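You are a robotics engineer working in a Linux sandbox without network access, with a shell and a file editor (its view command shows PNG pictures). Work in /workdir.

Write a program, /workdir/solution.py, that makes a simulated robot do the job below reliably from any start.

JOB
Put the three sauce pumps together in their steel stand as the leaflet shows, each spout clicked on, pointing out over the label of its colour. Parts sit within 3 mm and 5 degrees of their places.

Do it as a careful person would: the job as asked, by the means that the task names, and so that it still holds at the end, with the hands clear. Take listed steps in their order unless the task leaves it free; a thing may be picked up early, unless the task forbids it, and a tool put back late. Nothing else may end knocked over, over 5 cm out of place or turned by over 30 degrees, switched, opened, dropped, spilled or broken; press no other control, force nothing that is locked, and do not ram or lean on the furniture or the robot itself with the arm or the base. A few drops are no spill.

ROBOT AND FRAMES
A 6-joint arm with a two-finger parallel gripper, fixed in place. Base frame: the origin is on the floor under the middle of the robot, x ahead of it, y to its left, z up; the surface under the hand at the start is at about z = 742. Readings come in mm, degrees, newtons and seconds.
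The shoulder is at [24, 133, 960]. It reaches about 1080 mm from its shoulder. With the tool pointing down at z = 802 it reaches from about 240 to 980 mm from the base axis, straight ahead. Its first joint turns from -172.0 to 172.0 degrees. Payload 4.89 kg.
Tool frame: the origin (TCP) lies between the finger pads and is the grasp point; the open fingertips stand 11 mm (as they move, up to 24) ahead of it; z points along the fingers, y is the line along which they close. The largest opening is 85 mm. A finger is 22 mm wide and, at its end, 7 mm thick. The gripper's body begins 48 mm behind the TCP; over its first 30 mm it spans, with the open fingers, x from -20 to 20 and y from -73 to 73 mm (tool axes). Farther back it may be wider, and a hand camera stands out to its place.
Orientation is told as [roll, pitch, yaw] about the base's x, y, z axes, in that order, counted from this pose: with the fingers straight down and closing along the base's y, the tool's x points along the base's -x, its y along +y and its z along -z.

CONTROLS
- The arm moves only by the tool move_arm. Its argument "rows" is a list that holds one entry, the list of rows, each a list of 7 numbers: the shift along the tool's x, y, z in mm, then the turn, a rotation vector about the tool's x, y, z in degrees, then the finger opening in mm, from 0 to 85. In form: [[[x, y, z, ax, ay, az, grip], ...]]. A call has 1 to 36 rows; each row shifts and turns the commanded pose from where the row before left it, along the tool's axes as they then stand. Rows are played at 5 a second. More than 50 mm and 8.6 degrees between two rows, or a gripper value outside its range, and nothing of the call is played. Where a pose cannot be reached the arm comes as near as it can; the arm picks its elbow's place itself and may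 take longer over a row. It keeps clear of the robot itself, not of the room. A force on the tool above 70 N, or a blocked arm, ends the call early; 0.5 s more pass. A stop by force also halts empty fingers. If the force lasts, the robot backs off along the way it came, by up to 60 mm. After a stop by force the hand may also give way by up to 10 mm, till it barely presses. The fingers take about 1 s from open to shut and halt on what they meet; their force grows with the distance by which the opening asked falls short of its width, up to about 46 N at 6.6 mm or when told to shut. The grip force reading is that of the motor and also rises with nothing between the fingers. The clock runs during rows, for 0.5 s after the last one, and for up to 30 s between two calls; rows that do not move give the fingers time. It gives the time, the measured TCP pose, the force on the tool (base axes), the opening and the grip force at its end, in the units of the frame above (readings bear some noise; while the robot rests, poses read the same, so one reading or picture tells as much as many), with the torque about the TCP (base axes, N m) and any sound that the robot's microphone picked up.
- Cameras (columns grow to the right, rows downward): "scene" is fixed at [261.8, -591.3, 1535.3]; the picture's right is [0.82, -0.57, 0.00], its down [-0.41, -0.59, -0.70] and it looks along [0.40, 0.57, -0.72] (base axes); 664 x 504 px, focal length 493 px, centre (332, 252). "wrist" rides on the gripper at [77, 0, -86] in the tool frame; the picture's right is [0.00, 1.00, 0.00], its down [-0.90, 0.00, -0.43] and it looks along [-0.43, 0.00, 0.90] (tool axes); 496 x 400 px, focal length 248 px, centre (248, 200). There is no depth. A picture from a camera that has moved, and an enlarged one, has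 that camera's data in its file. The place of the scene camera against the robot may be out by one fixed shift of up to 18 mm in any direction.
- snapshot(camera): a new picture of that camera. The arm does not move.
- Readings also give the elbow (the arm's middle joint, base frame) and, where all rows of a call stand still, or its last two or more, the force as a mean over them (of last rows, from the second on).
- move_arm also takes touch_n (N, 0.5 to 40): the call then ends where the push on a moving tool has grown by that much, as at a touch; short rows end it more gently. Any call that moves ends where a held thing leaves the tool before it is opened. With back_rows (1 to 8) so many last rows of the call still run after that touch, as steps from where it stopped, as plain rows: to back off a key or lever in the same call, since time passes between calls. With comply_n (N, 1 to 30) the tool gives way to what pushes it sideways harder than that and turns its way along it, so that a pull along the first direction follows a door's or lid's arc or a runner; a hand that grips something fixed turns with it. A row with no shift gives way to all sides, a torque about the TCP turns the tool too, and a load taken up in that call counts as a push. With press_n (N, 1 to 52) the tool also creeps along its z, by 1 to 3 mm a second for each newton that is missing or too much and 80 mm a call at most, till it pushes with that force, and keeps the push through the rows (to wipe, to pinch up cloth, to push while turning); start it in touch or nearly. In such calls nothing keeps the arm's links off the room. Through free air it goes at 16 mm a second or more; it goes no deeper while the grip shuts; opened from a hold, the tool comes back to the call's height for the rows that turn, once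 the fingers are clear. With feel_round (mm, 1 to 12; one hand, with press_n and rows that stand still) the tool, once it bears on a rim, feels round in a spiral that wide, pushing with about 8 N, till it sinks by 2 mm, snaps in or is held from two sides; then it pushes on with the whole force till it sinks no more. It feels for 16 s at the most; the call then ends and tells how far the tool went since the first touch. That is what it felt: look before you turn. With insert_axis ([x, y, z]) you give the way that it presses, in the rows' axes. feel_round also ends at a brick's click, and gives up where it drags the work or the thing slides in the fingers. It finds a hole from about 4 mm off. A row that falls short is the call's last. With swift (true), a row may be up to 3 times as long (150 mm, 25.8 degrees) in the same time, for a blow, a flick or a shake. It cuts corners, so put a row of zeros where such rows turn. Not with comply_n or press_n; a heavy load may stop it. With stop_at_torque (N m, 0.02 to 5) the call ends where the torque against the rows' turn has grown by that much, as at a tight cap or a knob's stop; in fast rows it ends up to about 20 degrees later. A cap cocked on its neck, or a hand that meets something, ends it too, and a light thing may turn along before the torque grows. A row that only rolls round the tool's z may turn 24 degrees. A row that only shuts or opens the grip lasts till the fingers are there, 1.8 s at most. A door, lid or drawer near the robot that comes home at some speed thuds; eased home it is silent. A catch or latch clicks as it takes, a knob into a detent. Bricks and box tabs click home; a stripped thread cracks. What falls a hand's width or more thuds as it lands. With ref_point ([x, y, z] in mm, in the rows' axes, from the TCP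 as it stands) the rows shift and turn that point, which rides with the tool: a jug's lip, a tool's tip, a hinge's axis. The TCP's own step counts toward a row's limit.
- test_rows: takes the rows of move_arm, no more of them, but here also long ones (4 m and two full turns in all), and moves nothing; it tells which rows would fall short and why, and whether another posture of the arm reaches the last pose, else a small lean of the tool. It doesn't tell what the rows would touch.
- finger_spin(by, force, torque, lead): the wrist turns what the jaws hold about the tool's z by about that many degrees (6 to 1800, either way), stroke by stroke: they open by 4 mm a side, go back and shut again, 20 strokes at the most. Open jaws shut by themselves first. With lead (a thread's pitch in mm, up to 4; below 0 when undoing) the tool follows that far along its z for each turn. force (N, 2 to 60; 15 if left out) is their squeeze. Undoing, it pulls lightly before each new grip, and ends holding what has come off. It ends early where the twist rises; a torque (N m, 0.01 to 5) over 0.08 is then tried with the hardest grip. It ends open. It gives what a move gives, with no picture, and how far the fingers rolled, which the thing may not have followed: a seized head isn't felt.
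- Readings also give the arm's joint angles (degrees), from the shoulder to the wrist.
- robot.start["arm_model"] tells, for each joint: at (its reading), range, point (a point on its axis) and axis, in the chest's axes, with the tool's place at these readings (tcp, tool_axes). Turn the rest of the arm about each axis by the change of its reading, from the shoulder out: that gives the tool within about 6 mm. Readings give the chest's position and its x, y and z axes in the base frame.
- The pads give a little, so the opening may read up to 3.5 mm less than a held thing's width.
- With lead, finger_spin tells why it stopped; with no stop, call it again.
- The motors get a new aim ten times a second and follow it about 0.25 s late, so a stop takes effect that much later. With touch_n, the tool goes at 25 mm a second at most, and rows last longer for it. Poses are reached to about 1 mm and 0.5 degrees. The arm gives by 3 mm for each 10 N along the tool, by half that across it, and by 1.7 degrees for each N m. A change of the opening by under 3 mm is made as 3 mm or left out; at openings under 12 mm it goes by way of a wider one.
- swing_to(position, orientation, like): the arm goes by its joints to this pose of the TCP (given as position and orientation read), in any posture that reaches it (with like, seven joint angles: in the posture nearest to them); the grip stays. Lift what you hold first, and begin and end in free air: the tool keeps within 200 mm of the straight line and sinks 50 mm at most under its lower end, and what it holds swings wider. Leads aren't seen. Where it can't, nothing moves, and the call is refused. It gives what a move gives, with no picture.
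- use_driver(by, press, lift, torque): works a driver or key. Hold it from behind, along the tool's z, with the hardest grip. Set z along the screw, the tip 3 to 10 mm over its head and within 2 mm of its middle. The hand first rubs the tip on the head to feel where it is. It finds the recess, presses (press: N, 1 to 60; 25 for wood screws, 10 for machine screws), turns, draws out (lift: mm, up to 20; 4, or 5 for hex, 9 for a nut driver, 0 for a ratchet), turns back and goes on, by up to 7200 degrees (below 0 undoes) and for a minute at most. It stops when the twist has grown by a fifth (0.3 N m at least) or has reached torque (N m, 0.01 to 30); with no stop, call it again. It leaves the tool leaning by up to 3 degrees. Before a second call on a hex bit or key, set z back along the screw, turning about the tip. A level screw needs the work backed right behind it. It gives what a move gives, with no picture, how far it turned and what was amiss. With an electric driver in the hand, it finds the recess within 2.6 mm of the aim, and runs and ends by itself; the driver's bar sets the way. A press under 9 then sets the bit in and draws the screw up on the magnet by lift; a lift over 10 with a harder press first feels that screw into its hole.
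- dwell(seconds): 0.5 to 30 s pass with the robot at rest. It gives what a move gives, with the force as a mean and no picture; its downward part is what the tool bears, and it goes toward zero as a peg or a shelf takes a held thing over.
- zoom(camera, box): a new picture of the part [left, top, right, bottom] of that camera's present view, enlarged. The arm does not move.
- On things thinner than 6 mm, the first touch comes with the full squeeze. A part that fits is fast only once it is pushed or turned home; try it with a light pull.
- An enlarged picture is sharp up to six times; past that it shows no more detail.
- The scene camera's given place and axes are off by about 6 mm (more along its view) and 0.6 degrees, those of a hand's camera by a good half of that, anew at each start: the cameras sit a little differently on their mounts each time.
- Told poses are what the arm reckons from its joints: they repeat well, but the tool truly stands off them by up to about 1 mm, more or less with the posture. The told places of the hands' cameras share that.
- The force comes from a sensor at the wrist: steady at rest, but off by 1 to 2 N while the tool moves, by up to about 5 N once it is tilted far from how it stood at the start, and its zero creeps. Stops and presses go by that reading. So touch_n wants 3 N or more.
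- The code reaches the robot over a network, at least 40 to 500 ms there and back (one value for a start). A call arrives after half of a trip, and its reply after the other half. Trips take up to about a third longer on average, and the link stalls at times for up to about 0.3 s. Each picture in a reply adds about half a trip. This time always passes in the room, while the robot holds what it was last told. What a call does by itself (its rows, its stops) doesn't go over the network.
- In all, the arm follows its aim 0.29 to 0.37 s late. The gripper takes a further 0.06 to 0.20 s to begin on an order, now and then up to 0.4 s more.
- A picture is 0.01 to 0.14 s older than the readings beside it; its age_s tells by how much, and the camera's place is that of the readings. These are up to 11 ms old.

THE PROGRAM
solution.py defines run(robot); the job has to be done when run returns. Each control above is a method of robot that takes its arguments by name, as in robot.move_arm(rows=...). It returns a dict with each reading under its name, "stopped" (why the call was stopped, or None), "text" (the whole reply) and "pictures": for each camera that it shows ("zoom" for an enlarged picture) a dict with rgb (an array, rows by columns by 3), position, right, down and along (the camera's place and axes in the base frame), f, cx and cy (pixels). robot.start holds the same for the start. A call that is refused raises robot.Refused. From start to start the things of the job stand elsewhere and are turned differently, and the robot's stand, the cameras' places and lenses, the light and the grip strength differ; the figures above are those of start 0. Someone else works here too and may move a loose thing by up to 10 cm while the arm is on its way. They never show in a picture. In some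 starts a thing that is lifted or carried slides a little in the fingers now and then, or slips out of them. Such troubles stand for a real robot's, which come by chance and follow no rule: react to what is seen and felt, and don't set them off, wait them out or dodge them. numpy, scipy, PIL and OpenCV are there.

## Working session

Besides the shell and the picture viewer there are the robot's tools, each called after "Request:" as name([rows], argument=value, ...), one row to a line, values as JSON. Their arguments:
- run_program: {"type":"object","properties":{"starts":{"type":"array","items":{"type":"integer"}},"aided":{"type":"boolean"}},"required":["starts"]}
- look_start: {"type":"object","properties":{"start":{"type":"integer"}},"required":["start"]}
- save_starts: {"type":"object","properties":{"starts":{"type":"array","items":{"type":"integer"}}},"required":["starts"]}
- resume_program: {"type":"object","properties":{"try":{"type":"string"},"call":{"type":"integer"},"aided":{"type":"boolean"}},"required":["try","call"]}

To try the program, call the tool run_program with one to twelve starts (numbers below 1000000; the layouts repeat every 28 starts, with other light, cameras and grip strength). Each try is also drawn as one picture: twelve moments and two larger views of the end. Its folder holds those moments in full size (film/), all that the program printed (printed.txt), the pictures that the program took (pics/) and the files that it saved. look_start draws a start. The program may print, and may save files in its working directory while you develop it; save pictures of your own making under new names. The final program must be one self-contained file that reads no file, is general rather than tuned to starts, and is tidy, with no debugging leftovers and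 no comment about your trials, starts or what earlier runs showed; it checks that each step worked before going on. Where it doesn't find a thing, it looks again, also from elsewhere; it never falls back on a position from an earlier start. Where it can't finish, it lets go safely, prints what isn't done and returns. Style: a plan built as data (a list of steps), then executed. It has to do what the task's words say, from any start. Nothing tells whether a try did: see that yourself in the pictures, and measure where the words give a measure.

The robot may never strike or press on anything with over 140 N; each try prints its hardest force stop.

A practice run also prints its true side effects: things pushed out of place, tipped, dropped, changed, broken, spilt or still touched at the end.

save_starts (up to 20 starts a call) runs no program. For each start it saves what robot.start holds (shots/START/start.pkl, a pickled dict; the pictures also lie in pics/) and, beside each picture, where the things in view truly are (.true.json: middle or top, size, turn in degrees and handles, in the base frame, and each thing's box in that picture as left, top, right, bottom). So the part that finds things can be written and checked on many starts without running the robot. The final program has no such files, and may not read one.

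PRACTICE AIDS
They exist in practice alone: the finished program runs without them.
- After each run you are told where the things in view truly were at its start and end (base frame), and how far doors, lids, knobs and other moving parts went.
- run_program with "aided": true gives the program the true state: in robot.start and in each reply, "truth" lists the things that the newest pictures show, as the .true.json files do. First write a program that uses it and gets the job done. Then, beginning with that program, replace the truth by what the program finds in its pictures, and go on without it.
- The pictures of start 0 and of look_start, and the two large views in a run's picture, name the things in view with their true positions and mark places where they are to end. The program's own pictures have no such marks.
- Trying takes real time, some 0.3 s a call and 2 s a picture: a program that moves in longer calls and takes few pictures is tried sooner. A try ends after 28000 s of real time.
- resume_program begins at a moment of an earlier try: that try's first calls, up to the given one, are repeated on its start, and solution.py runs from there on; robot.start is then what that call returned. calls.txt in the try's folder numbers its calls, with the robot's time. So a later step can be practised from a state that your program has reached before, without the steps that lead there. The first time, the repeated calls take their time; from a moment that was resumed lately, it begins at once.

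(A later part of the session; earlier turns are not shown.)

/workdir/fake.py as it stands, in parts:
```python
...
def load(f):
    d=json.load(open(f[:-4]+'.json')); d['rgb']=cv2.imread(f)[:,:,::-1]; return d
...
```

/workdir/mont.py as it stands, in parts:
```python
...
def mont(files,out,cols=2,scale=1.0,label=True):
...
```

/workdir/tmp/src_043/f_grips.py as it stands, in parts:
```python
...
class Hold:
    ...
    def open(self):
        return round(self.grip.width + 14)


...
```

Request:
run_program(starts=[116,117,118,119,120,121,122,123,124,125])

```text
start 116: the program ran to its end; ended at 1564 s after 595 calls; force stops 0; side effects: none; picture: runs/044_start116/film.png
truly, at the start (base frame, mm): sauce pump stand middle [608.0, -99.0, 766.0], turned -82.0 degrees; sauce pot middle [779.0, -50.0, 786.0], turned 137.0 degrees; pump lid middle [745.0, 167.0, 755.0], turned 157.0 degrees; pump barrel middle [721.0, -298.0, 800.0], turned -93.0 degrees; pump plunger middle [718.0, -360.0, 798.0], turned -93.0 degrees; sauce pot middle [695.0, 377.0, 786.0], turned -16.0 degrees; pump lid middle [399.0, 20.0, 753.0], turned -37.0 degrees; pump barrel middle [951.0, -422.0, 794.0], turned 112.0 degrees; pump plunger middle [780.0, -363.0, 798.0], turned -93.0 degrees; sauce pot middle [978.0, 202.0, 785.0], turned 157.0 degrees; pump lid middle [585.0, 337.0, 755.0], turned 174.0 degrees; pump barrel middle [851.0, -463.0, 796.0], turned -11.0 degrees; pump plunger middle [842.0, -365.0, 798.0], turned -93.0 degrees; red spout middle [607.0, -312.0, 755.0], turned 165.0 degrees; yellow spout middle [524.0, -408.0, 754.0], turned -84.0 degrees; brown spout middle [739.0, -173.0, 755.0], turned -23.0 degrees
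truly, at the end (base frame, mm): sauce pump stand middle [608.0, -99.0, 766.0], turned -82.0 degrees; sauce pot middle [607.0, -99.0, 794.0], turned 99.0 degrees; pump lid middle [607.0, -98.0, 846.0], turned -81.0 degrees; pump barrel middle [574.0, -17.0, 819.0], turned -65.0 degrees; pump plunger middle [586.0, -102.0, 867.0], turned -97.0 degrees; sauce pot middle [596.0, -13.0, 794.0], turned -82.0 degrees; pump lid middle [596.0, -14.0, 846.0], turned -82.0 degrees; pump barrel middle [611.0, -186.0, 821.0], turned 91.0 degrees; pump plunger middle [574.0, -17.0, 867.0], turned -78.0 degrees; sauce pot middle [621.0, -183.0, 794.0], turned -82.0 degrees; pump lid middle [631.0, -183.0, 850.0], turned -82.0 degrees; pump barrel middle [586.0, -102.0, 819.0], turned 11.0 degrees; pump plunger middle [435.0, -221.0, 753.0], turned -71.0 degrees; red spout middle [607.0, -312.0, 755.0], turned 165.0 degrees; yellow spout middle [524.0, -408.0, 754.0], turned -84.0 degrees; brown spout middle [739.0, -173.0, 755.0], turned -23.0 degrees
oesn't go in.
SEARCH stand [608. -99. 766.] 0.74 (array([ 608., -100.,  766.]), 0, 0.73, False)
SEARCH plunger [387. 333. 794.] 0.5 (array([387., 333., 794.]), 0, 0.59, False)
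SHORT plunger 66.4
SHORT plunger 66.0
SHORT plunger 66.4
Trouble (fit the plunger of pump 3): the plunger doesn't go in.
SEARCH stand [608. -99. 766.] 0.74 (array([ 612., -128.,  766.]), 0, 0.54, False)
SEARCH plunger [389. 334. 794.] 0.52 (array([389., 334., 794.]), 0, 0.57, False)
Trouble (fit the plunger of pump 3): the plunger isn't to be seen in its place.
Not done: fit the plunger of pump 3; fit the spout of pump 1; fit the spout of pump 2; fit the spout of pump 3; look over pump 1; look over pump 2; look over pu
 261

start 117: the program ran to its end; ended at 684 s after 319 calls; force stops 0; side effects: none; picture: runs/044_start117/film.png
truly, at the start (base frame, mm): sauce pump stand middle [565.0, 0.0, 766.0], turned -90.0 degrees; sauce pot middle [714.0, 171.0, 786.0], turned 94.0 degrees; pump lid middle [408.0, 134.0, 753.0], turned -161.0 degrees; pump barrel middle [441.0, 9.0, 794.0], turned 119.0 degrees; pump plunger middle [616.0, -295.0, 798.0], turned -87.0 degrees; sauce pot middle [753.0, 275.0, 786.0], turned 85.0 degrees; pump lid middle [465.0, 260.0, 755.0], turned -68.0 degrees; pump barrel middle [700.0, 21.0, 796.0], turned -48.0 degrees; pump plunger middle [678.0, -291.0, 798.0], turned -87.0 degrees; sauce pot middle [911.0, 372.0, 785.0], turned -144.0 degrees; pump lid middle [640.0, 428.0, 755.0], turned -72.0 degrees; pump barrel middle [678.0, -128.0, 796.0], turned 69.0 degrees; pump plunger middle [740.0, -288.0, 798.0], turned -87.0 degrees; red spout middle [508.0, -215.0, 755.0], turned -65.0 degrees; yellow spout middle [487.0, -300.0, 755.0], turned -86.0 degrees; brown spout middle [384.0, -106.0, 754.0], turned 173.0 degrees
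truly, at the end (base frame, mm): sauce pump stand middle [565.0, 0.0, 766.0], turned -90.0 degrees; sauce pot middle [565.0, 87.0, 794.0], turned 90.0 degrees; pump lid middle [564.0, -85.0, 846.0], turned -90.0 degrees; pump barrel middle [542.0, 86.0, 819.0], turned 135.0 degrees; pump plunger middle [542.0, 1.0, 866.0], turned -74.0 degrees; sauce pot middle [566.0, 0.0, 794.0], turned 90.0 degrees; pump lid middle [564.0, 86.0, 846.0], turned -90.0 degrees; pump barrel middle [542.0, 1.0, 819.0], turned -48.0 degrees; pump plunger middle [543.0, -86.0, 866.0], turned -74.0 degrees; sauce pot middle [565.0, -86.0, 794.0], turned -90.0 degrees; pump lid middle [565.0, 1.0, 846.0], turned -90.0 degrees; pump barrel middle [543.0, -86.0, 819.0], turned 70.0 degrees; pump plunger middle [542.0, 86.0, 866.0], turned -59.0 degrees; red spout middle [519.0, 86.0, 922.0], turned -90.0 degrees; yellow spout middle [520.0, 1.0, 922.0], turned -90.0 degrees; brown spout middle [520.0, -86.0, 922.0], turned -90.0 degrees
SEARCH lid [353.  61. 754.] 0.75 (array([353.,  61., 754.]), 0, 0.66, False)
All three pumps are together.
 233

start 118: the program ran to its end; ended at 613 s after 300 calls; force stops 0; side effects: none; picture: runs/044_start118/film.png
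truly, at the start (base frame, mm): sauce pump stand middle [539.0, 32.0, 766.0], turned 157.0 degrees; sauce pot middle [744.0, 199.0, 786.0], turned -173.0 degrees; pump lid middle [582.0, 234.0, 755.0], turned -114.0 degrees; pump barrel middle [847.0, 143.0, 796.0], turned 10.0 degrees; pump plunger middle [684.0, -267.0, 798.0], turned -85.0 degrees; sauce pot middle [906.0, 342.0, 786.0], turned -78.0 degrees; pump lid middle [756.0, 351.0, 755.0], turned -87.0 degrees; pump barrel middle [954.0, -202.0, 794.0], turned -8.0 degrees; pump plunger middle [745.0, -261.0, 798.0], turned -85.0 degrees; sauce pot middle [741.0, 473.0, 786.0], turned -157.0 degrees; pump lid middle [624.0, 422.0, 755.0], turned -3.0 degrees; pump barrel middle [738.0, -109.0, 796.0], turned 170.0 degrees; pump plunger middle [807.0, -255.0, 798.0], turned -85.0 degrees; red spout middle [482.0, -194.0, 754.0], turned 21.0 degrees; yellow spout middle [574.0, -159.0, 755.0], turned -58.0 degrees; brown spout middle [750.0, 45.0, 755.0], turned -154.0 degrees
truly, at the end (base frame, mm): sauce pump stand middle [539.0, 32.0, 766.0], turned 157.0 degrees; sauce pot middle [539.0, 32.0, 794.0], turned 157.0 degrees; pump lid middle [539.0, 33.0, 845.0], turned 157.0 degrees; pump barrel middle [626.0, 18.0, 819.0], turned 0.0 degrees; pump plunger middle [468.0, 86.0, 865.0], turned -53.0 degrees; sauce pot middle [460.0, 66.0, 793.0], turned -23.0 degrees; pump lid middle [617.0, -2.0, 846.0], turned 157.0 degrees; pump barrel middle [468.0, 86.0, 818.0], turned -61.0 degrees; pump plunger middle [548.0, 53.0, 866.0], turned -68.0 degrees; sauce pot middle [618.0, -1.0, 794.0], turned 157.0 degrees; pump lid middle [460.0, 66.0, 845.0], turned 157.0 degrees; pump barrel middle [548.0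, 53.0, 818.0], turned 175.0 degrees; pump plunger middle [626.0, 18.0, 866.0], turned -69.0 degrees; red spout middle [634.0, 39.0, 922.0], turned 158.0 degrees; yellow spout middle [556.0, 73.0, 921.0], turned 157.0 degrees; brown spout middle [476.0, 106.0, 920.0], turned 157.0 degrees
All three pumps are together.
 223

start 119: the program ran to its end; ended at 606 s after 293 calls; force stops 0; side effects: none; picture: runs/044_start119/film.png
truly, at the start (base frame, mm): sauce pump stand middle [630.0, 42.0, 766.0], turned -87.0 degrees; sauce pot middle [884.0, 295.0, 786.0], turned -174.0 degrees; pump lid middle [564.0, 271.0, 755.0], turned -19.0 degrees; pump barrel middle [910.0, -401.0, 794.0], turned -164.0 degrees; pump plunger middle [688.0, -313.0, 798.0], turned -81.0 degrees; sauce pot middle [728.0, 282.0, 786.0], turned 128.0 degrees; pump lid middle [808.0, 430.0, 755.0], turned -47.0 degrees; pump barrel middle [791.0, -15.0, 796.0], turned -142.0 degrees; pump plunger middle [750.0, -304.0, 798.0], turned -81.0 degrees; sauce pot middle [667.0, 518.0, 785.0], turned -93.0 degrees; pump lid middle [560.0, 396.0, 755.0], turned -105.0 degrees; pump barrel middle [837.0, -81.0, 796.0], turned 99.0 degrees; pump plunger middle [811.0, -294.0, 798.0], turned -81.0 degrees; red spout middle [541.0, -162.0, 754.0], turned 24.0 degrees; yellow spout middle [737.0, -130.0, 755.0], turned 180.0 degrees; brown spout middle [561.0, -294.0, 755.0], turned -53.0 degrees
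truly, at the end (base frame, mm): sauce pump stand middle [630.0, 42.0, 766.0], turned -87.0 degrees; sauce pot middle [634.0, -45.0, 794.0], turned 92.0 degrees; pump lid middle [634.0, -45.0, 846.0], turned -87.0 degrees; pump barrel middle [611.0, -45.0, 819.0], turned -147.0 degrees; pump plunger middle [611.0, -45.0, 866.0], turned -58.0 degrees; sauce pot middle [626.0, 127.0, 794.0], turned 92.0 degrees; pump lid middle [626.0, 127.0, 846.0], turned -88.0 degrees; pump barrel middle [603.0, 126.0, 819.0], turned -125.0 degrees; pump plunger middle [608.0, 41.0, 866.0], turned -72.0 degrees; sauce pot middle [630.0, 42.0, 794.0], turned -87.0 degrees; pump lid middle [630.0, 42.0, 846.0], turned -88.0 degrees; pump barrel middle [608.0, 41.0, 819.0], turned 99.0 degrees; pump plunger middle [604.0, 127.0, 866.0], turned -57.0 degrees; red spout middle [582.0, 126.0, 922.0], turned -87.0 degrees; yellow spout middle [585.0, 40.0, 922.0], turned -87.0 degrees; brown spout middle [589.0, -46.0, 922.0], turned -88.0 degrees
All three pumps are together.
 225

start 120: the program ran to its end; ended at 622 s after 306 calls; force stops 0; side effects: none; picture: runs/044_start120/film.png
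truly, at the start (base frame, mm): sauce pump stand middle [730.0, -51.0, 766.0], turned -93.0 degrees; sauce pot middle [874.0, 90.0, 786.0], turned -12.0 degrees; pump lid middle [528.0, 116.0, 753.0], turned -84.0 degrees; pump barrel middle [689.0, -230.0, 796.0], turned 62.0 degrees; pump plunger middle [763.0, -326.0, 798.0], turned -90.0 degrees; sauce pot middle [958.0, 292.0, 786.0], turned 98.0 degrees; pump lid middle [696.0, 263.0, 755.0], turned -94.0 degrees; pump barrel middle [864.0, -143.0, 796.0], turned 170.0 degrees; pump plunger middle [825.0, -326.0, 798.0], turned -90.0 degrees; sauce pot middle [875.0, 439.0, 785.0], turned -98.0 degrees; pump lid middle [631.0, 355.0, 755.0], turned -90.0 degrees; pump barrel middle [999.0, -332.0, 794.0], turned 0.0 degrees; pump plunger middle [887.0, -326.0, 798.0], turned -90.0 degrees; red spout middle [512.0, -216.0, 754.0], turned 4.0 degrees; yellow spout middle [554.0, -366.0, 754.0], turned -91.0 degrees; brown spout middle [601.0, -66.0, 754.0], turned 138.0 degrees
truly, at the end (base frame, mm): sauce pump stand middle [730.0, -51.0, 766.0], turned -93.0 degrees; sauce pot middle [734.0, 34.0, 794.0], turned -93.0 degrees; pump lid middle [735.0, 34.0, 846.0], turned -93.0 degrees; pump barrel middle [712.0, 35.0, 819.0], turned 92.0 degrees; pump plunger middle [707.0, -50.0, 866.0], turned -79.0 degrees; sauce pot middle [727.0, -137.0, 794.0], turned 88.0 degrees; pump lid middle [730.0, -51.0, 846.0], turned -93.0 degrees; pump barrel middle [708.0, -50.0, 819.0], turned 167.0 degrees; pump plunger middle [713.0, 35.0, 867.0], turned -62.0 degrees; sauce pot middle [730.0, -51.0, 794.0], turned -93.0 degrees; pump lid middle [727.0, -138.0, 846.0], turned -92.0 degrees; pump barrel middle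 [705.0, -137.0, 819.0], turned 28.0 degrees; pump plunger middle [705.0, -137.0, 866.0], turned -78.0 degrees; red spout middle [690.0, 37.0, 922.0], turned -93.0 degrees; yellow spout middle [685.0, -49.0, 922.0], turned -93.0 degrees; brown spout middle [683.0, -136.0, 922.0], turned -92.0 degrees
All three pumps are together.
 226

start 121: the program ran to its end; ended at 651 s after 317 calls; force stops 0; side effects: none; picture: runs/044_start121/film.png
truly, at the start (base frame, mm): sauce pump stand middle [411.0, -434.0, 766.0], turned 31.0 degrees; sauce pot middle [718.0, -404.0, 786.0], turned -98.0 degrees; pump lid middle [597.0, -316.0, 755.0], turned -150.0 degrees; pump barrel middle [486.0, -601.0, 796.0], turned 89.0 degrees; pump plunger middle [291.0, -717.0, 798.0], turned -125.0 degrees; sauce pot middle [799.0, -307.0, 786.0], turned 38.0 degrees; pump lid middle [687.0, -221.0, 755.0], turned -77.0 degrees; pump barrel middle [531.0, -530.0, 796.0], turned -140.0 degrees; pump plunger middle [342.0, -753.0, 798.0], turned -125.0 degrees; sauce pot middle [886.0, -219.0, 786.0], turned -56.0 degrees; pump lid middle [800.0, -135.0, 755.0], turned -110.0 degrees; pump barrel middle [539.0, -651.0, 796.0], turned -53.0 degrees; pump plunger middle [392.0, -789.0, 798.0], turned -125.0 degrees; red spout middle [104.0, -588.0, 754.0], turned 145.0 degrees; yellow spout middle [207.0, -623.0, 755.0], turned 2.0 degrees; brown spout middle [204.0, -508.0, 754.0], turned -126.0 degrees
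truly, at the end (base frame, mm): sauce pump stand middle [411.0, -434.0, 766.0], turned 31.0 degrees; sauce pot middle [336.0, -479.0, 794.0], turned -149.0 degrees; pump lid middle [410.0, -434.0, 846.0], turned 31.0 degrees; pump barrel middle [422.0, -452.0, 819.0], turned 99.0 degrees; pump plunger middle [496.0, -409.0, 866.0], turned -106.0 degrees; sauce pot middle [485.0, -390.0, 794.0], turned 31.0 degrees; pump lid middle [336.0, -478.0, 846.0], turned 31.0 degrees; pump barrel middle [347.0, -497.0, 819.0], turned -150.0 degrees; pump plunger middle [422.0, -453.0, 866.0], turned -120.0 degrees; sauce pot middle [410.0, -434.0, 794.0], turned -149.0 degrees; pump lid middle [484.0, -390.0, 846.0], turned 31.0 degrees; pump barrel middle [495.0, -409.0, 819.0], turned -55.0 degrees; pump plunger middle [347.0, -497.0, 866.0], turned -135.0 degrees; red spout middle [358.0, -516.0, 922.0], turned 31.0 degrees; yellow spout middle [433.0, -472.0, 922.0], turned 30.0 degrees; brown spout middle [507.0, -428.0, 922.0], turned 31.0 degrees
All three pumps are together.
 228

start 122: the program ran to its end; ended at 668 s after 326 calls; force stops 0; side effects: none; picture: runs/044_start122/film.png
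truly, at the start (base frame, mm): sauce pump stand middle [688.0, -32.0, 766.0], turned -81.0 degrees; sauce pot middle [781.0, 168.0, 786.0], turned -92.0 degrees; pump lid middle [500.0, 126.0, 753.0], turned -84.0 degrees; pump barrel middle [843.0, 47.0, 796.0], turned 161.0 degrees; pump plunger middle [709.0, -349.0, 798.0], turned -97.0 degrees; sauce pot middle [849.0, 262.0, 786.0], turned -73.0 degrees; pump lid middle [508.0, 220.0, 754.0], turned -104.0 degrees; pump barrel middle [829.0, -144.0, 796.0], turned -38.0 degrees; pump plunger middle [770.0, -356.0, 798.0], turned -97.0 degrees; sauce pot middle [748.0, 368.0, 786.0], turned 98.0 degrees; pump lid middle [577.0, 400.0, 755.0], turned 58.0 degrees; pump barrel middle [836.0, -22.0, 796.0], turned 60.0 degrees; pump plunger middle [832.0, -363.0, 798.0], turned -97.0 degrees; red spout middle [980.0, -356.0, 754.0], turned 54.0 degrees; yellow spout middle [527.0, -294.0, 754.0], turned 24.0 degrees; brown spout middle [508.0, -3.0, 754.0], turned -180.0 degrees
truly, at the end (base frame, mm): sauce pump stand middle [688.0, -32.0, 766.0], turned -81.0 degrees; sauce pot middle [702.0, -118.0, 794.0], turned -81.0 degrees; pump lid middle [674.0, 51.0, 846.0], turned -81.0 degrees; pump barrel middle [680.0, -121.0, 819.0], turned 153.0 degrees; pump plunger middle [681.0, -121.0, 866.0], turned -81.0 degrees; sauce pot middle [688.0, -33.0, 794.0], turned -81.0 degrees; pump lid middle [687.0, -33.0, 846.0], turned -81.0 degrees; pump barrel middle [652.0, 48.0, 819.0], turned -29.0 degrees; pump plunger middle [666.0, -36.0, 867.0], turned -81.0 degrees; sauce pot middle [674.0, 52.0, 794.0], turned 99.0 degrees; pump lid middle [702.0, -118.0, 846.0], turned -81.0 degrees; pump barrel middle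 [666.0, -36.0, 819.0], turned 97.0 degrees; pump plunger middle [653.0, 48.0, 867.0], turned -66.0 degrees; red spout middle [631.0, 45.0, 922.0], turned -81.0 degrees; yellow spout middle [644.0, -40.0, 922.0], turned -81.0 degrees; brown spout middle [659.0, -125.0, 922.0], turned -81.0 degrees
Trouble (fit the barrel of pump 2): the barrel slipped out of the fingers.
SEARCH barrel [836. -21. 796.] 0.6 (array([836., -21., 796.]), 0, 0.62, False)
All three pumps are together.
 233

start 123: the program ran to its end; ended at 569 s after 289 calls; force stops 0; side effects: none; picture: runs/044_start123/film.png
truly, at the start (base frame, mm): sauce pump stand middle [615.0, -50.0, 766.0], turned -90.0 degrees; sauce pot middle [686.0, 139.0, 786.0], turned -87.0 degrees; pump lid middle [458.0, 164.0, 754.0], turned 56.0 degrees; pump barrel middle [748.0, -264.0, 796.0], turned 68.0 degrees; pump plunger middle [614.0, -361.0, 798.0], turned -93.0 degrees; sauce pot middle [788.0, 234.0, 786.0], turned -70.0 degrees; pump lid middle [763.0, -6.0, 755.0], turned -112.0 degrees; pump barrel middle [825.0, -392.0, 796.0], turned 30.0 degrees; pump plunger middle [676.0, -364.0, 798.0], turned -93.0 degrees; sauce pot middle [739.0, 432.0, 786.0], turned 58.0 degrees; pump lid middle [613.0, 286.0, 755.0], turned -154.0 degrees; pump barrel middle [887.0, -319.0, 794.0], turned 17.0 degrees; pump plunger middle [738.0, -367.0, 798.0], turned -93.0 degrees; red spout middle [482.0, -68.0, 754.0], turned 6.0 degrees; yellow spout middle [443.0, -208.0, 754.0], turned -86.0 degrees; brown spout middle [768.0, -118.0, 755.0], turned -127.0 degrees
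truly, at the end (base frame, mm): sauce pump stand middle [615.0, -50.0, 766.0], turned -90.0 degrees; sauce pot middle [614.0, -136.0, 794.0], turned -90.0 degrees; pump lid middle [614.0, -136.0, 846.0], turned -90.0 degrees; pump barrel middle [592.0, 36.0, 819.0], turned 83.0 degrees; pump plunger middle [591.0, -50.0, 866.0], turned -75.0 degrees; sauce pot middle [615.0, 36.0, 794.0], turned -90.0 degrees; pump lid middle [614.0, 36.0, 846.0], turned -90.0 degrees; pump barrel middle [591.0, -50.0, 819.0], turned 44.0 degrees; pump plunger middle [591.0, -135.0, 867.0], turned -74.0 degrees; sauce pot middle [614.0, -50.0, 794.0], turned 90.0 degrees; pump lid middle [614.0, -49.0, 846.0], turned -90.0 degrees; pump barrel middle [592.0, -135.0, 819.0], turned -12.0 degrees; pump plunger middle [591.0, 36.0, 866.0], turned -75.0 degrees; red spout middle [569.0, 36.0, 922.0], turned -90.0 degrees; yellow spout middle [569.0, -50.0, 922.0], turned -90.0 degrees; brown spout middle [569.0, -135.0, 922.0], turned -90.0 degrees
All three pumps are together.
 225

start 124: the program ran to its end; ended at 568 s after 282 calls; force stops 0; side effects: none; picture: runs/044_start124/film.png
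truly, at the start (base frame, mm): sauce pump stand middle [618.0, -91.0, 766.0], turned -89.0 degrees; sauce pot middle [445.0, -24.0, 785.0], turned -29.0 degrees; pump lid middle [554.0, 111.0, 755.0], turned -82.0 degrees; pump barrel middle [487.0, -150.0, 794.0], turned 9.0 degrees; pump plunger middle [652.0, -377.0, 798.0], turned -92.0 degrees; sauce pot middle [769.0, 228.0, 786.0], turned -13.0 degrees; pump lid middle [587.0, 208.0, 755.0], turned -81.0 degrees; pump barrel middle [809.0, -451.0, 796.0], turned -44.0 degrees; pump plunger middle [714.0, -378.0, 798.0], turned -92.0 degrees; sauce pot middle [772.0, 402.0, 785.0], turned 76.0 degrees; pump lid middle [564.0, 355.0, 755.0], turned 10.0 degrees; pump barrel middle [744.0, -48.0, 796.0], turned -178.0 degrees; pump plunger middle [776.0, -380.0, 798.0], turned -92.0 degrees; red spout middle [527.0, -395.0, 755.0], turned 81.0 degrees; yellow spout middle [760.0, -160.0, 755.0], turned 76.0 degrees; brown spout middle [339.0, -213.0, 754.0], turned -109.0 degrees
truly, at the end (base frame, mm): sauce pump stand middle [618.0, -91.0, 766.0], turned -89.0 degrees; sauce pot middle [619.0, -177.0, 794.0], turned -89.0 degrees; pump lid middle [618.0, -177.0, 846.0], turned -89.0 degrees; pump barrel middle [594.0, -92.0, 819.0], turned 21.0 degrees; pump plunger middle [596.0, -177.0, 866.0], turned -74.0 degrees; sauce pot middle [617.0, -91.0, 794.0], turned -89.0 degrees; pump lid middle [615.0, -5.0, 846.0], turned -89.0 degrees; pump barrel middle [595.0, -177.0, 819.0], turned -27.0 degrees; pump plunger middle [594.0, -91.0, 866.0], turned -88.0 degrees; sauce pot middle [615.0, -5.0, 794.0], turned 91.0 degrees; pump lid middle [616.0, -91.0, 846.0], turned -89.0 degrees; pump barrel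 middle [592.0, -5.0, 819.0], turned -178.0 degrees; pump plunger middle [593.0, -5.0, 866.0], turned -75.0 degrees; red spout middle [571.0, -5.0, 922.0], turned -89.0 degrees; yellow spout middle [572.0, -92.0, 922.0], turned -89.0 degrees; brown spout middle [573.0, -178.0, 922.0], turned -89.0 degrees
All three pumps are together.
 225

start 125: the program ran to its end; ended at 675 s after 325 calls; force stops 0; side effects: none; picture: runs/044_start125/film.png
truly, at the start (base frame, mm): sauce pump stand middle [441.0, -86.0, 766.0], turned -176.0 degrees; sauce pot middle [693.0, -63.0, 786.0], turned 172.0 degrees; pump lid middle [570.0, 127.0, 755.0], turned 110.0 degrees; pump barrel middle [650.0, -213.0, 796.0], turned -149.0 degrees; pump plunger middle [598.0, -401.0, 798.0], turned -89.0 degrees; sauce pot middle [744.0, 229.0, 786.0], turned -119.0 degrees; pump lid middle [358.0, 127.0, 753.0], turned 75.0 degrees; pump barrel middle [568.0, -253.0, 796.0], turned -74.0 degrees; pump plunger middle [660.0, -399.0, 798.0], turned -89.0 degrees; pump lid middle [421.0, 251.0, 754.0], turned -107.0 degrees; pump barrel middle [621.0, 7.0, 796.0], turned 174.0 degrees; pump plunger middle [722.0, -398.0, 798.0], turned -89.0 degrees; red spout middle [509.0, -348.0, 755.0], turned -97.0 degrees; yellow spout middle [468.0, -415.0, 755.0], turned -91.0 degrees; brown spout middle [492.0, -227.0, 755.0], turned -30.0 degrees; pump drainer middle [659.0, -368.0, 756.0], turned -89.0 degrees
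truly, at the end (base frame, mm): sauce pump stand middle [441.0, -86.0, 766.0], turned -176.0 degrees; sauce pot middle [356.0, -91.0, 793.0], turned -177.0 degrees; pump lid middle [355.0, -91.0, 845.0], turned -176.0 degrees; pump barrel middle [526.0, -57.0, 819.0], turned -146.0 degrees; pump plunger middle [353.0, -68.0, 865.0], turned -88.0 degrees; sauce pot middle [527.0, -79.0, 794.0], turned -177.0 degrees; pump lid middle [440.0, -85.0, 845.0], turned -177.0 degrees; pump barrel middle [439.0, -62.0, 818.0], turned -56.0 degrees; pump plunger middle [439.0, -62.0, 866.0], turned -87.0 degrees; sauce pot middle [441.0, -85.0, 794.0], turned 3.0 degrees; pump lid middle [528.0, -79.0, 846.0], turned -177.0 degrees; pump barrel middle [353.0, -69.0, 818.0], turned 147.0 degrees; pump plunger middle [526.0, -57.0, 866.0], turned -86.0 degrees; red spout middle [523.0, -34.0, 921.0], turned -175.0 degrees; yellow spout middle [437.0, -40.0, 921.0], turned -176.0 degrees; brown spout middle [351.0, -46.0, 920.0], turned -177.0 degrees
SEARCH lid [518. 225. 755.] 0.8 (array([518., 225., 755.]), 0, 0.73, False)
All three pumps are together.
 231
```

```bash
cd /workdir; grep -n -E "lid|barrel|plunger|Trouble" runs/044_start116/out.txt | grep -n -E "sits|NOT|Trouble|SHORT|JIGGLE|STOPOVER|SLID" | cut -c1-130 | head -50; grep -n "sits barrel" runs/044_start116/out.txt | tail -1
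```

```text
3:6:   round 0.11 [-1.3 -0.5  0.   0.  -0.1  3.9]Trouble (fit the pot of pump 1): the pot isn't between the fingers.
6:43:   sits lid 0.87 [0.1 0.2 0.2] [-0.4 -0.2 -0.2]
9:51:   sits lid 0.84 [ 0.3 -0.6  0.4] [-0.4 -0.1  0.2]
12:61:   sits lid 0.86 [0.8 0.  0.2] [-0.3 -0.1 -0. ]
16:69:   sits barrel 0.84 [0.5 0.3 0.6] [ 0.5 -0.1 -0. ]
19:73:SLID barrel 0.79 [ 0.5 -0.1 -1.  -1.1 -0.1 -5. ]
21:77:   sits barrel 0.81 [ 0.3 -0.1  0.6] [0.2 0.  0. ]
26:86:   sits barrel 0.81 [-0.8 -0.4  0.6] [ 0.1 -0.  -0. ]
30:95:   sits plunger 0.78 [ 0.6  1.7 45.6] [-1.3  1.8 -0. ]
31:96:NOT SITTING plunger 0.72 [ 0.5  1.5 45.2] [-1.7  2.  -0. ]
32:99:   sits plunger 0.19 [ 0.8  1.7 -0.4] [-1.3  1.9 -0. ]
33:100:NOT SITTING plunger 0.43 [ 0.2 -0.3 57.3] [-1.5  1.1 -0. ]
40:112:   sits plunger 0.82 [0.6 2.  1.4] [-1.   0.5 -0. ]
41:113:NOT SITTING plunger 0.76 [0.7 2.1 0.7] [-1.2  0.6 -0. ]
43:116:SLID plunger 0.79 [ 0.2 -0.1 -1.1  0.1 -0.   4.8]
44:118:   sits plunger 0.76 [0.1 1.3 0.8] [-1.1  0.6 -0. ]
48:127:   sits plunger 0.77 [0.1 0.1 0.6] [-0.3  0.2 -0. ]
57:139:SHORT plunger 66.2
59:143:SHORT plunger 66.3
61:147:SHORT plunger 66.6
62:148:Trouble (fit the plunger of pump 3): the plunger doesn't go in.
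67:157:SHORT plunger 66.4
69:161:SHORT plunger 66.2
71:165:SHORT plunger 66.1
72:166:Trouble (fit the plunger of pump 3): the plunger doesn't go in.
77:175:SHORT plunger 66.6
79:179:SHORT plunger 66.6
81:183:SHORT plunger 66.5
82:184:Trouble (fit the plunger of pump 3): the plunger doesn't go in.
87:193:SHORT plunger 66.2
89:197:SHORT plunger 66.4
91:201:SHORT plunger 66.7
92:202:Trouble (fit the plunger of pump 3): the plunger doesn't go in.
97:211:SHORT plunger 66.4
99:215:SHORT plunger 66.0
101:219:SHORT plunger 66.4
102:220:Trouble (fit the plunger of pump 3): the plunger doesn't go in.
107:231:   sits plunger 0.15 [-0.6  0.5 32.2] [-0.1  0.7 -0. ]
108:232:NOT SITTING plunger 0.21 [ 1.1  2.1 54.8] [-1.2 -0.5  0. ]
109:233:Trouble (fit the plunger of pump 3): the plunger isn't to be seen in its place.
86:   sits barrel 0.81 [-0.8 -0.4  0.6] [ 0.1 -0.  -0. ]
```

View /workdir/runs/044_start116/film.png

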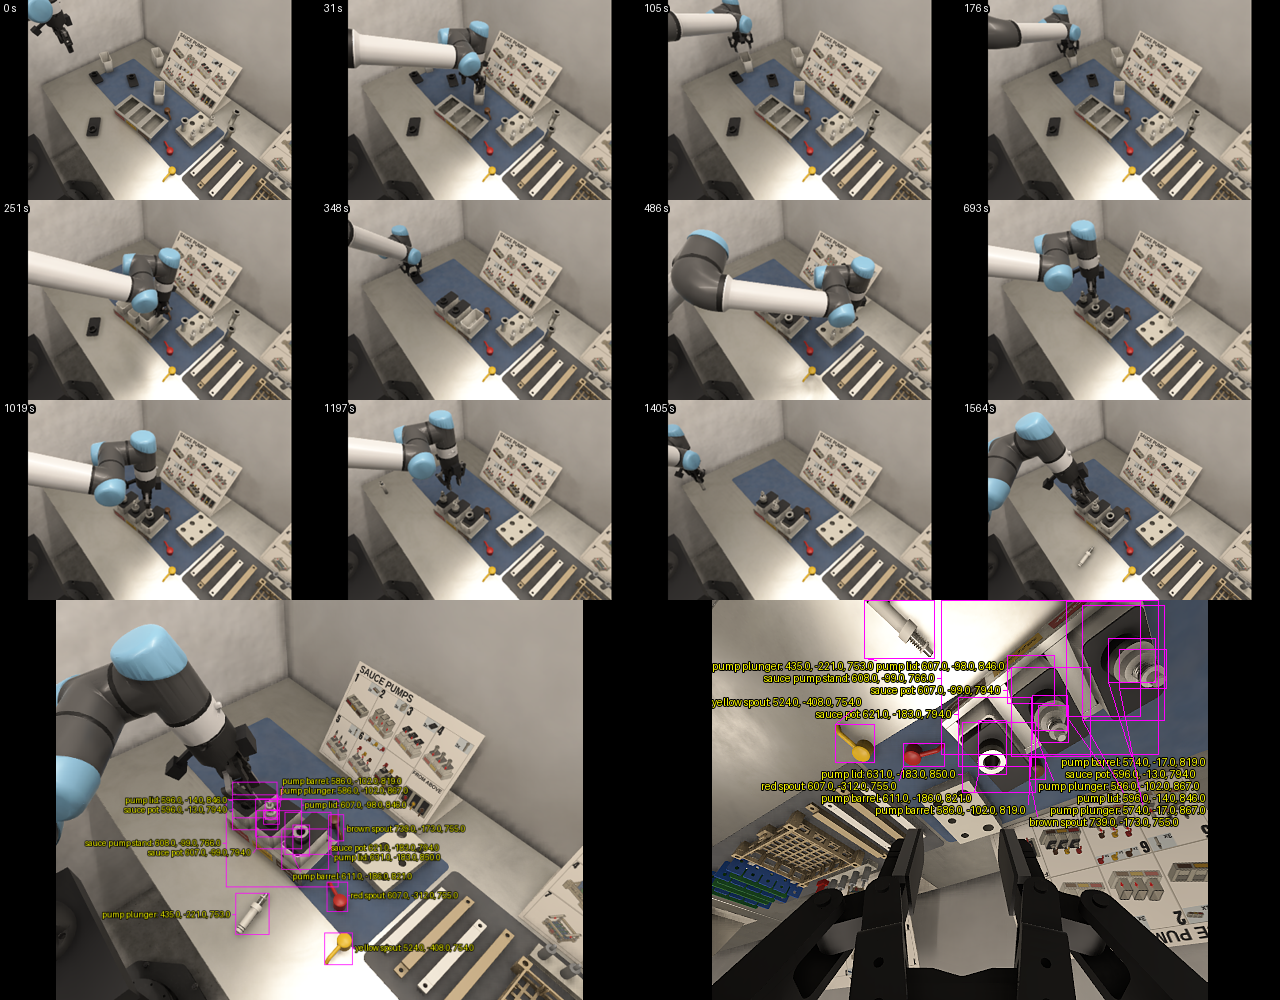

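```bash
cd /workdir; sed -n '78,140p' runs/044_start116/out.txt | cut -c1-150; python - <<'E'
import pickle
log=pickle.load(open('runs/044_start116/log.pkl','rb'))
for i,(n,k,r) in enumerate(log):
    if 480<r.get('time_s',0)<830 and (r.get('stopped') or 'heard' in r['text']): print(i,n,round(r['time_s']),[round(v) for v in r['position']],r['ft_force'],r['opening'],(r.get('stopped') or '')[:50],[l for l in r['text'].split('\n') if l.startswith('heard')])
E
```

```text
   look barrel 0.74 [ 6.   1.7 -0.1 -0.  -0.1 -2.3]
   look barrel 0.72 [-0.6  0.1 -0.  -0.1  0.2 -0.1]
   barrel [ 951. -423.  795.] lean 24
   round 0.73 [ 0.5 -0.2 -0.  -0.1 -0.   0.5]   grip 35.5 [ 0.  -0.1  0.3 -0.  -0.1 -0. ] [ 0.9 -0.1  0.7]
   hand 0.79 [-0.6 -0.5  0.8 -0.   0.2  0.6]
   support stand 0.81 [-0.1  0.2 -0. ];   support lid 0.72 [ 0. -0. -0.]; off 1.8
   lower 0.6 [1.1 0.8 0.8] [ 1.8 -1.3]
   centre [-1.6  2.3] -0.0 [1.1 0.8 0.8]   centre [-0.4  0.3] 0.0 [ 1.1 -0.2 -0.2]
   sits barrel 0.81 [-0.8 -0.4  0.6] [ 0.1 -0.  -0. ]
   look plunger 0.48 [-0.2  0.4 -0.  -0.1 -0.1 -0.6]
   plunger [ 781. -364.  798.] lean 0
   round 0.61 [-0.3  0.5  0.   0.2  0.3 -0.1]   grip 25.6 [-0.4 -0.1  0.3 -0.1 -0.2 -0.4] [-0.6 -0.7  0.2]
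   hand 0.74 [ 0.7 -0.5 -0.7 -0.7  0.3  0.5]
   support stand 0.88 [-0.  -0.6 -0. ];   support barrel 0.83 [0.1 0.4 0. ]; off 2.1
   lower 54.2 [-0.4 -0.7 -1.5] [-0.5 -0.5]
   push 33.8 [ 0.6 -0.2 -1.7] 
   centre [-2.4  0.3] -0.0 [ 0.6 -0.2 -1.7]   centre [ 0.7 -0.3] -0.0 [ 1.6 -1.  -1. ]   centre [ 0.8 -0.4] 0.0 [ 0.9 -0.5 -1.2]   centre [-0.6  0.2] 
   sits plunger 0.78 [ 0.6  1.7 45.6] [-1.3  1.8 -0. ]
NOT SITTING plunger 0.72 [ 0.5  1.5 45.2] [-1.7  2.  -0. ]
   touch [-1.  -0.6  2.1 -0.2 -0.3  0.1] [-0.5 -0.2 -0.5] 
   press [-2.4 -0.3  4. ] [-4.  0. 49.] 
   sits plunger 0.19 [ 0.8  1.7 -0.4] [-1.3  1.9 -0. ]
NOT SITTING plunger 0.43 [ 0.2 -0.3 57.3] [-1.5  1.1 -0. ]
   look plunger 0.23 [ 3.8 -2.7 -3.  -0.3 -1.9 -0. ]
MOVED plunger 0.23
SEARCH plunger [573. -16. 895.] 0.64 (array([572., -17., 898.]), 2, 0.61, True)
   look plunger 0.51 [ 1.2  0.7 -3.   0.4 -0.9  5. ]
   plunger [573. -17. 895.] lean 3
   round 0.63 [-0.1  0.2 -0.1 -0.1  0.3 -0.5]   grip 25.6 [ 0.5 -0.2 -0.5  0.2  0.1 -0.4] [-0.3 -0.2  0. ]
   hand 0.75 [-0.  -0.7  0.3 -0.2  0.4  0.3]
   support stand 0.86 [ 0.1 -0.2  0. ];   support barrel 0.83 [-1.1 -0.6  0. ]; off 1.3
   lower 55.3 [-0.4 -0.1  0.5] [-0.2 -0.3]
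   push 0.0 [-1.7  0.3  5.6] 
   centre [-0.7  0.1] -0.0 [-1.7  0.3  5.6]   centre [-0. -0.] -0.0 [-0.1 -1.1  2.4]
   sits plunger 0.82 [0.6 2.  1.4] [-1.   0.5 -0. ]
NOT SITTING plunger 0.76 [0.7 2.1 0.7] [-1.2  0.6 -0. ]
   look plunger 0.62 [ 0.3 -0.2  0.   0.1 -0.  -0.1]
   round 0.72 [0.5 0.1 0.  0.1 0.1 0.1]   grip 25.6 [ 0.9  0.3  0.1 -0.2  0.2 -0.2] [-0.5 -0.6  0.2]
SLID plunger 0.79 [ 0.2 -0.1 -1.1  0.1 -0.   4.8]
   centre [-0.8  0.5] -0.0 [-0.5 -0.6  0.2]   centre [-0.3 -0.3] -0.0 [-0.3 -0.6  0.1]
   sits plunger 0.76 [0.1 1.3 0.8] [-1.1  0.6 -0. ]
   look plunger 0.48 [ 0.9 -0.5 -0.  -0.2 -0.3 -0.4]
   plunger [ 719. -361.  798.] lean 1
   round 0.62 [-0.5  0.5  0.   0.3  0.3 -0.3]   grip 25.9 [ 0.3 -0.7 -0.1  0.2 -0.1 -0.1] [-0.3  0.  -0.3]
   hand 0.74 [ 0.7 -1.4 -1.  -1.9  0.4 -0.1]
   support stand 0.77 [0.2 0.4 0. ];   support barrel 0.79 [ 0.2  0.5 -0. ]; off 2.1
   lower 54.9 [-0.6  0.  -1.6] [ 0.5 -0.3]
   push 0.5 [ 0.1 -1.   6.3] 
   centre [-0.3  0.6] -0.0 [ 0.1 -1.   6.3]   centre [ 0.6 -0.2] 0.0 [ 0.1 -1.4  2.4]   centre [ 0.9 -0.5] 0.0 [ 0.2 -0.3  0.1]   centre [0.2 0. ] 0.0
   sits plunger 0.77 [0.1 0.1 0.6] [-0.3  0.2 -0. ]
   look plunger 0.1 [-3.8 -2.5  0.  -0.1  0.1 -0. ]
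MOVED plunger 0.1
SEARCH plunger [ 842. -366.  798.] 0.53 (array([ 842., -366.,  799.]), 0, 0.48, False)
SEARCH plunger [ 744. -400.  753.] 0.26 (array([ 769., -405.,  786.]), 87, 0.2, True)
SEARCH plunger [ 802. -512.  777.] 0.31 (array([ 801., -521.,  778.]), 127, 0.25, True)
   look plunger 0.58 [ 0.6  0.1 -0.   0.1 -0.1 -0.3]
   plunger [ 843. -366.  799.] lean 0
   round 0.63 [-0.2  0.2 -0.  -0.   0.2 -0.4]   grip 25.6 [-0.1  0.   0.1  0.1 -0.2 -0.2] [-0.4 -0.6 -0.1]
   hand 0.76 [ 0.2 -0.3 -0.  -0.3  0.2 -0.2]
   support stand 0.7 [-0.3  0.3 -0. ];   support barrel 0.08 [-0.7  0.8 -0. ]; off 1.8
   lower 66.2 [-0.6 -0.3  1.4] [ 0.4 -0.5]
SHORT plunger 66.2
   hand 0.77 [ 0.2 -0.2 -0.1 -0.   0.  -0.2]
219 move_arm 506 [575, -18, 953] [-0.4, -0.7, -1.5] 25.6 stopped in row 10: the force on the tool changed b []
220 move_arm 509 [576, -18, 933] [0.6, -0.2, -1.7] 25.3 stopped in row 11: the force on the tool changed b []
231 move_arm 529 [578, -20, 986] [-0.5, -0.2, -0.5] 0.0 stopped in row 10: the force on the tool changed b []
262 move_arm 638 [573, -16, 956] [-0.4, -0.1, 0.5] 25.6 stopped in row 9: the force on the tool changed by []
292 move_arm 696 [588, -103, 954] [-0.6, 0.0, -1.6] 25.9 stopped in row 10: the force on the tool changed b []
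```

```bash
cd /workdir; python - <<'E'
import pickle,numpy as np
log=pickle.load(open('runs/044_start116/log.pkl','rb'))
for i,(n,k,r) in enumerate(log):
    if 200<=i<=330:
        f=np.array(r.get('ft_force',[0,0,0]))
        print(i,n[:4],round(r['time_s']),*[round(v) for v in r['position']],'o',*[round(v) for v in r['orientation']],'f',*f,'g',r['opening'],'S' if r.get('stopped') else '', len(k['rows'][0]) if 'rows' in k else '') if 'position' in r and (n=='move_arm') and i>=205 and i<305 else None
E
ls runs/044_start116/pics | sed -n '60,125p' | grep png | tr '\n' ' '
```

```text
205 move 478 592 -182 888 o 0 -25 -37 f 1.1 -0.2 -0.2 g 35.5  3
206 move 480 592 -182 888 o 0 -25 -37 f 1.0 0.3 0.0 g 49.6  1
207 move 482 568 -165 952 o 0 -25 -37 f 1.3 0.6 -0.5 g 49.6  7
209 move 486 780 -363 901 o 0 0 -33 f -0.9 -0.3 -0.5 g 39.7  9
211 move 488 782 -363 898 o 0 0 -33 f -0.6 -0.6 0.1 g 39.7  3
212 move 492 781 -364 832 o 0 0 -32 f -0.6 -0.8 0.2 g 39.7  9
214 move 495 781 -364 832 o 0 0 -32 f -0.6 -0.7 0.2 g 25.6  1
215 move 497 781 -364 866 o 0 0 -32 f -0.7 -0.7 -1.1 g 25.6  7
216 move 501 576 -16 982 o 0 0 -22 f -0.4 -0.7 -0.6 g 25.6  15
218 move 504 575 -18 980 o -1 -1 -22 f -0.2 -0.2 -0.2 g 25.6  3
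219 move 506 575 -18 953 o -1 -1 -22 f -0.4 -0.7 -1.5 g 25.6 S 24
220 move 509 576 -18 933 o 0 -1 -22 f 0.6 -0.2 -1.7 g 25.3 S 18
221 move 510 574 -17 934 o 0 -1 -22 f 1.6 -1.0 -1.0 g 25.3  3
222 move 512 574 -17 934 o 0 -1 -22 f 0.9 -0.5 -1.2 g 25.3  3
223 move 514 575 -18 934 o 0 -1 -22 f 0.5 0.1 -1.2 g 25.3  3
224 move 515 575 -18 934 o 0 -1 -22 f -0.6 -0.2 -0.4 g 40.0  1
225 move 517 574 -17 1004 o 0 -1 -22 f -0.8 -0.4 -1.0 g 40.0  7
227 move 521 535 -7 986 o 0 -20 -14 f 0.8 0.4 0.0 g 40.0  8
229 move 524 535 -7 986 o 0 -20 -14 f 0.9 -0.3 0.0 g 0.0  1
230 move 527 577 -20 1014 o 0 0 -15 f -0.5 -0.9 -0.4 g 0.0  7
231 move 529 578 -20 986 o 0 0 -15 f -0.5 -0.2 -0.5 g 0.0 S 24
232 move 532 579 -20 984 o 0 -1 -15 f -4.0 0.0 49.0 g 0.0  8
233 move 533 578 -20 985 o 0 -1 -15 f -2.0 0.1 17.2 g 0.0  3
234 move 535 576 -18 996 o 0 0 -15 f -0.8 -0.2 -0.7 g 0.0  4
236 move 538 536 -9 952 o 0 -19 -14 f 1.0 -0.1 -0.2 g 0.0  5
238 move 542 575 -20 1027 o 0 2 -22 f -1.1 -0.6 -0.3 g 40.0  9
240 move 546 514 -3 963 o 0 -16 -14 f 0.4 0.2 0.1 g 40.0  9
242 move 549 539 -68 963 o 0 -17 56 f -0.4 -0.9 -0.3 g 40.0  13
244 move 555 566 43 963 o 0 -16 -84 f 0.0 0.5 -0.4 g 40.0  24
246 move 590 619 -28 1000 o 0 10 -14 f -1.1 -0.7 -0.5 g 40.0  18
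248 move 594 600 24 999 o 0 11 56 f -0.5 -0.3 -0.3 g 40.0  13
250 move 600 578 -64 1000 o 0 10 -84 f -0.6 -0.7 -0.1 g 40.0  22
252 move 619 569 -15 1002 o 0 -2 -22 f -0.5 -0.6 -0.1 g 40.0  12
254 move 622 569 -16 995 o 1 -3 -22 f -0.6 -0.6 -0.1 g 40.0  3
255 move 626 571 -16 930 o 0 -2 -21 f -0.2 -0.3 -0.2 g 40.0  9
257 move 629 571 -16 930 o 0 -2 -21 f -0.3 -0.2 0.0 g 25.6  1
258 move 632 570 -16 964 o 0 -2 -21 f -0.3 -0.5 -2.1 g 25.6  7
259 move 633 573 -18 983 o 0 0 -22 f -0.5 -0.1 -0.7 g 25.6  3
261 move 635 573 -16 983 o -1 -1 -22 f -0.4 0.1 -0.7 g 25.6  3
262 move 638 573 -16 956 o -1 0 -22 f -0.4 -0.1 0.5 g 25.6 S 24
263 move 642 573 -17 901 o 0 0 -22 f -6.6 1.5 21.8 g 25.6  19
264 move 644 574 -17 901 o 0 0 -22 f -1.7 0.3 5.6 g 25.6  3
265 move 645 573 -16 901 o 0 0 -22 f -0.1 -1.1 2.4 g 25.6  3
266 move 647 573 -16 900 o 0 0 -22 f -0.5 -0.5 0.1 g 40.3  1
267 move 649 573 -16 970 o 0 0 -22 f -0.4 -0.1 -0.6 g 40.3  7
269 move 653 534 -8 952 o 0 -19 -14 f 0.8 0.0 -0.2 g 40.3  6
271 move 656 577 -19 970 o 0 1 -22 f -1.0 -0.6 -0.8 g 40.3  6
273 move 658 578 -20 965 o 0 1 -22 f -0.8 -0.5 -0.2 g 40.3  3
274 move 662 576 -18 900 o 0 1 -22 f -0.5 -0.5 0.0 g 40.3  9
276 move 665 576 -18 900 o 0 1 -22 f -0.5 -0.6 0.2 g 25.6  1
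278 move 668 575 -17 900 o 0 1 -22 f -0.3 -0.6 0.1 g 25.6  3
279 move 669 575 -17 900 o 0 1 -22 f -0.5 -0.3 0.1 g 40.3  1
280 move 671 577 -18 970 o 0 1 -22 f -0.7 -0.8 -0.5 g 40.3  7
282 move 676 718 -361 902 o 0 0 -32 f -0.7 -0.3 0.0 g 40.3  11
284 move 678 719 -359 897 o 0 0 -32 f -0.9 -0.4 -0.2 g 40.3  3
285 move 682 718 -361 832 o 0 -1 -32 f -0.6 -0.4 -0.1 g 40.3  9
287 move 684 718 -361 832 o -1 0 -32 f -0.3 0.0 -0.3 g 25.9  1
288 move 687 718 -361 867 o -1 0 -32 f -0.5 -0.5 -0.9 g 25.9  7
289 move 691 585 -103 982 o 0 0 -37 f -0.1 -0.6 -0.8 g 25.9  13
291 move 693 587 -102 982 o -2 -1 -37 f -0.6 -0.6 -0.8 g 25.9  3
292 move 696 588 -103 954 o -2 -1 -37 f -0.6 0.0 -1.6 g 25.9 S 24
293 move 700 588 -103 900 o -2 -1 -37 f -1.7 -0.2 20.3 g 25.9  18
294 move 702 587 -103 900 o -2 -1 -37 f 0.1 -1.0 6.3 g 25.9  3
295 move 703 586 -102 900 o -2 -1 -37 f 0.1 -1.4 2.4 g 25.9  3
296 move 705 586 -102 900 o -2 0 -37 f 0.2 -0.3 0.1 g 25.9  3
297 move 706 587 -102 900 o -2 0 -37 f -0.3 0.1 0.5 g 25.9  3
298 move 707 587 -102 899 o -2 0 -37 f -0.6 -0.2 -0.2 g 40.8  1
299 move 710 588 -100 970 o -2 0 -37 f -0.7 -0.1 -0.7 g 40.8  7
301 move 714 930 -412 895 o 0 -24 -30 f 0.5 0.6 -0.2 g 40.3  13
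303 move 717 910 -395 964 o 0 -16 -36 f 0.4 0.2 -0.4 g 40.8  4
071_wrist.png 074_wrist.png 077_wrist.png 080_wrist.png 085_zoom.png 087_zoom.png 093_zoom.png 096_wrist.png 099_wrist.png 104_zoom.png 112_zoom.png 114_wrist.png 118_wrist.png 124_zoom.png 126_zoom.png 136_zoom.png 139_wrist.png 142_wrist.png 146_zoom.png 153_zoom.png 155_wrist.png 159_wrist.png 163_zoom.png 169_zoom.png 171_wrist.png 175_wrist.png 179_zoom.png 181_zoom.png 189_zoom.png 191_wrist.png 194_wrist.png 199_zoom.png 205_zoom.png 
```

```bash
cd /workdir; P=runs/044_start116/pics; ls $P | grep png | awk -F_ '$1>=199 && $1<=330' | tr '\n' ' '; ls runs/044_start116/film; cat mont.py
```

```text
199_zoom.png 205_zoom.png 208_wrist.png 211_wrist.png 215_zoom.png 224_zoom.png 226_wrist.png 228_wrist.png 231_wrist.png 236_zoom.png 242_zoom.png 245_wrist.png 248_wrist.png 252_zoom.png 262_zoom.png 264_wrist.png 271_zoom.png 273_wrist.png 276_wrist.png 278_wrist.png 280_wrist.png 282_wrist.png 285_wrist.png 287_wrist.png 289_wrist.png 291_wrist.png 295_wrist.png 299_zoom.png 307_zoom.png 309_wrist.png 312_wrist.png 315_wrist.png 317_zoom.png 321_zoom.png 323_wrist.png 326_wrist.png 330_zoom.png 00_0s.png
01_31s.png
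02_105s.png
03_176s.png
04_251s.png
05_348s.png
06_486s.png
07_693s.png
08_1019s.png
09_1197s.png
10_1405s.png
11_1564s.png
import sys, cv2, numpy as np, os
def mont(files,out,cols=2,scale=1.0,label=True):
    ims=[cv2.imread(f) if isinstance(f,str) else f for f in files]
    if scale!=1: ims=[cv2.resize(i,None,fx=scale,fy=scale,interpolation=cv2.INTER_CUBIC if scale>1 else cv2.INTER_AREA) for i in ims]
    h=max(i.shape[0] for i in ims); w=max(i.shape[1] for i in ims)
    rows=(len(ims)+cols-1)//cols
    M=np.zeros((rows*h,cols*w,3),np.uint8)
    for k,i in enumerate(ims):
        if i.ndim==2: i=cv2.cvtColor(i,cv2.COLOR_GRAY2BGR)
        i=i.copy()
        if label and isinstance(files[k],str): cv2.putText(i,os.path.basename(files[k])[:-4],(4,14),0,0.45,(0,255,0),1)
        M[k//cols*h:k//cols*h+i.shape[0],k%cols*w:k%cols*w+i.shape[1]]=i
    cv2.imwrite(out,M)
if __name__=='__main__':
    mont(sys.argv[4:],sys.argv[1],int(sys.argv[2]),float(sys.argv[3]))
```

```bash
cd /workdir; cat rec.py | head -40; python - <<'E'
import pickle,numpy as np,json,glob
log=pickle.load(open('runs/044_start116/log.pkl','rb'))
P=[(i,n,round(r['time_s'])) for i,(n,k,r) in enumerate(log) if n in('zoom','snapshot')]
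F=sorted(glob.glob('runs/044_start116/pics/*.png'))
print(len(P),len(F)); print(F[:4]); 
for (i,n,t) in P:
    if 200<i<320: print(i,n,t,end=' | ')
E
```

```text
import pickle, cv2, glob, numpy as np
def strip(r):
    if not isinstance(r,dict): return r
    r=dict(r)
    if 'pictures' in r: r['pictures']={k:{a:b for a,b in v.items() if a!='rgb'} for k,v in r['pictures'].items()}
    return r
class Recorder:
    def __init__(s,robot):
        s.robot=robot; s.start=robot.start; s.Refused=robot.Refused; s.log=[('start',{},strip(robot.start))]; s.truth=robot.start.get('truth')
    def __getattr__(s,name):
        def call(**kw):
            r=getattr(s.robot,name)(**kw); s.log.append((name,kw,strip(r)))
            if isinstance(r,dict) and r.get('truth'): s.truth=r['truth']
            return r
        return call
    def save(s): pickle.dump(s.log,open('log.pkl','wb'))
def load(folder):
    log=pickle.load(open(folder+'/log.pkl','rb'))
    files={k:sorted(glob.glob(f'{folder}/pics/*_{k}.png'),key=lambda f:int(f.split('/')[-1].split('_')[0])) for k in ('wrist','scene','zoom')}
    for i,(n,kw,r) in enumerate(log):
        for k,v in r.get('pictures',{}).items():
            if files[k]: v['file']=files[k].pop(0); v['rgb']=cv2.imread(v['file'])[:,:,::-1]
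    return log
class End(BaseException): pass
class Replay:
    class Refused(Exception): pass
    def __init__(s,folder,upto=10**9):
        s.log=load(folder); s.start=s.log[0][2]; s.i=0; s.upto=upto
    def __getattr__(s,name):
        def call(**kw):
            s.i+=1
            if s.i>=min(len(s.log),s.upto) or s.log[s.i][0]!=name: raise End(s.i,name)
            return s.log[s.i][2]
        return callTraceback (most recent call last):
  File "<stdin>", line 3, in <module>
KeyError: 'time_s'
```

```bash
cd /workdir; python - <<'E'
import rec,mont,numpy as np,cv2
log=rec.load('runs/044_start116')
I=[i for i,(n,k,r) in enumerate(log) if n in('zoom','snapshot') and 200<i<306]
print(I)
ims=[]
for i in I:
    v=list(log[i][2]['pictures'].values())[0]
    im=cv2.resize(np.ascontiguousarray(v['rgb'][:,:,::-1]),(310,250),interpolation=cv2.INTER_AREA); cv2.putText(im,str(i),(4,14),0,0.5,(0,255,0),2); ims.append(im)
mont.mont(ims,'tmp/m.png',6)
E
```

```text
[202, 208, 210, 213, 217, 226, 228, 235, 237, 239, 241, 243, 245, 247, 249, 251, 253, 256, 260, 268, 270, 272, 275, 277, 281, 283, 286, 290, 300, 302, 304]
```

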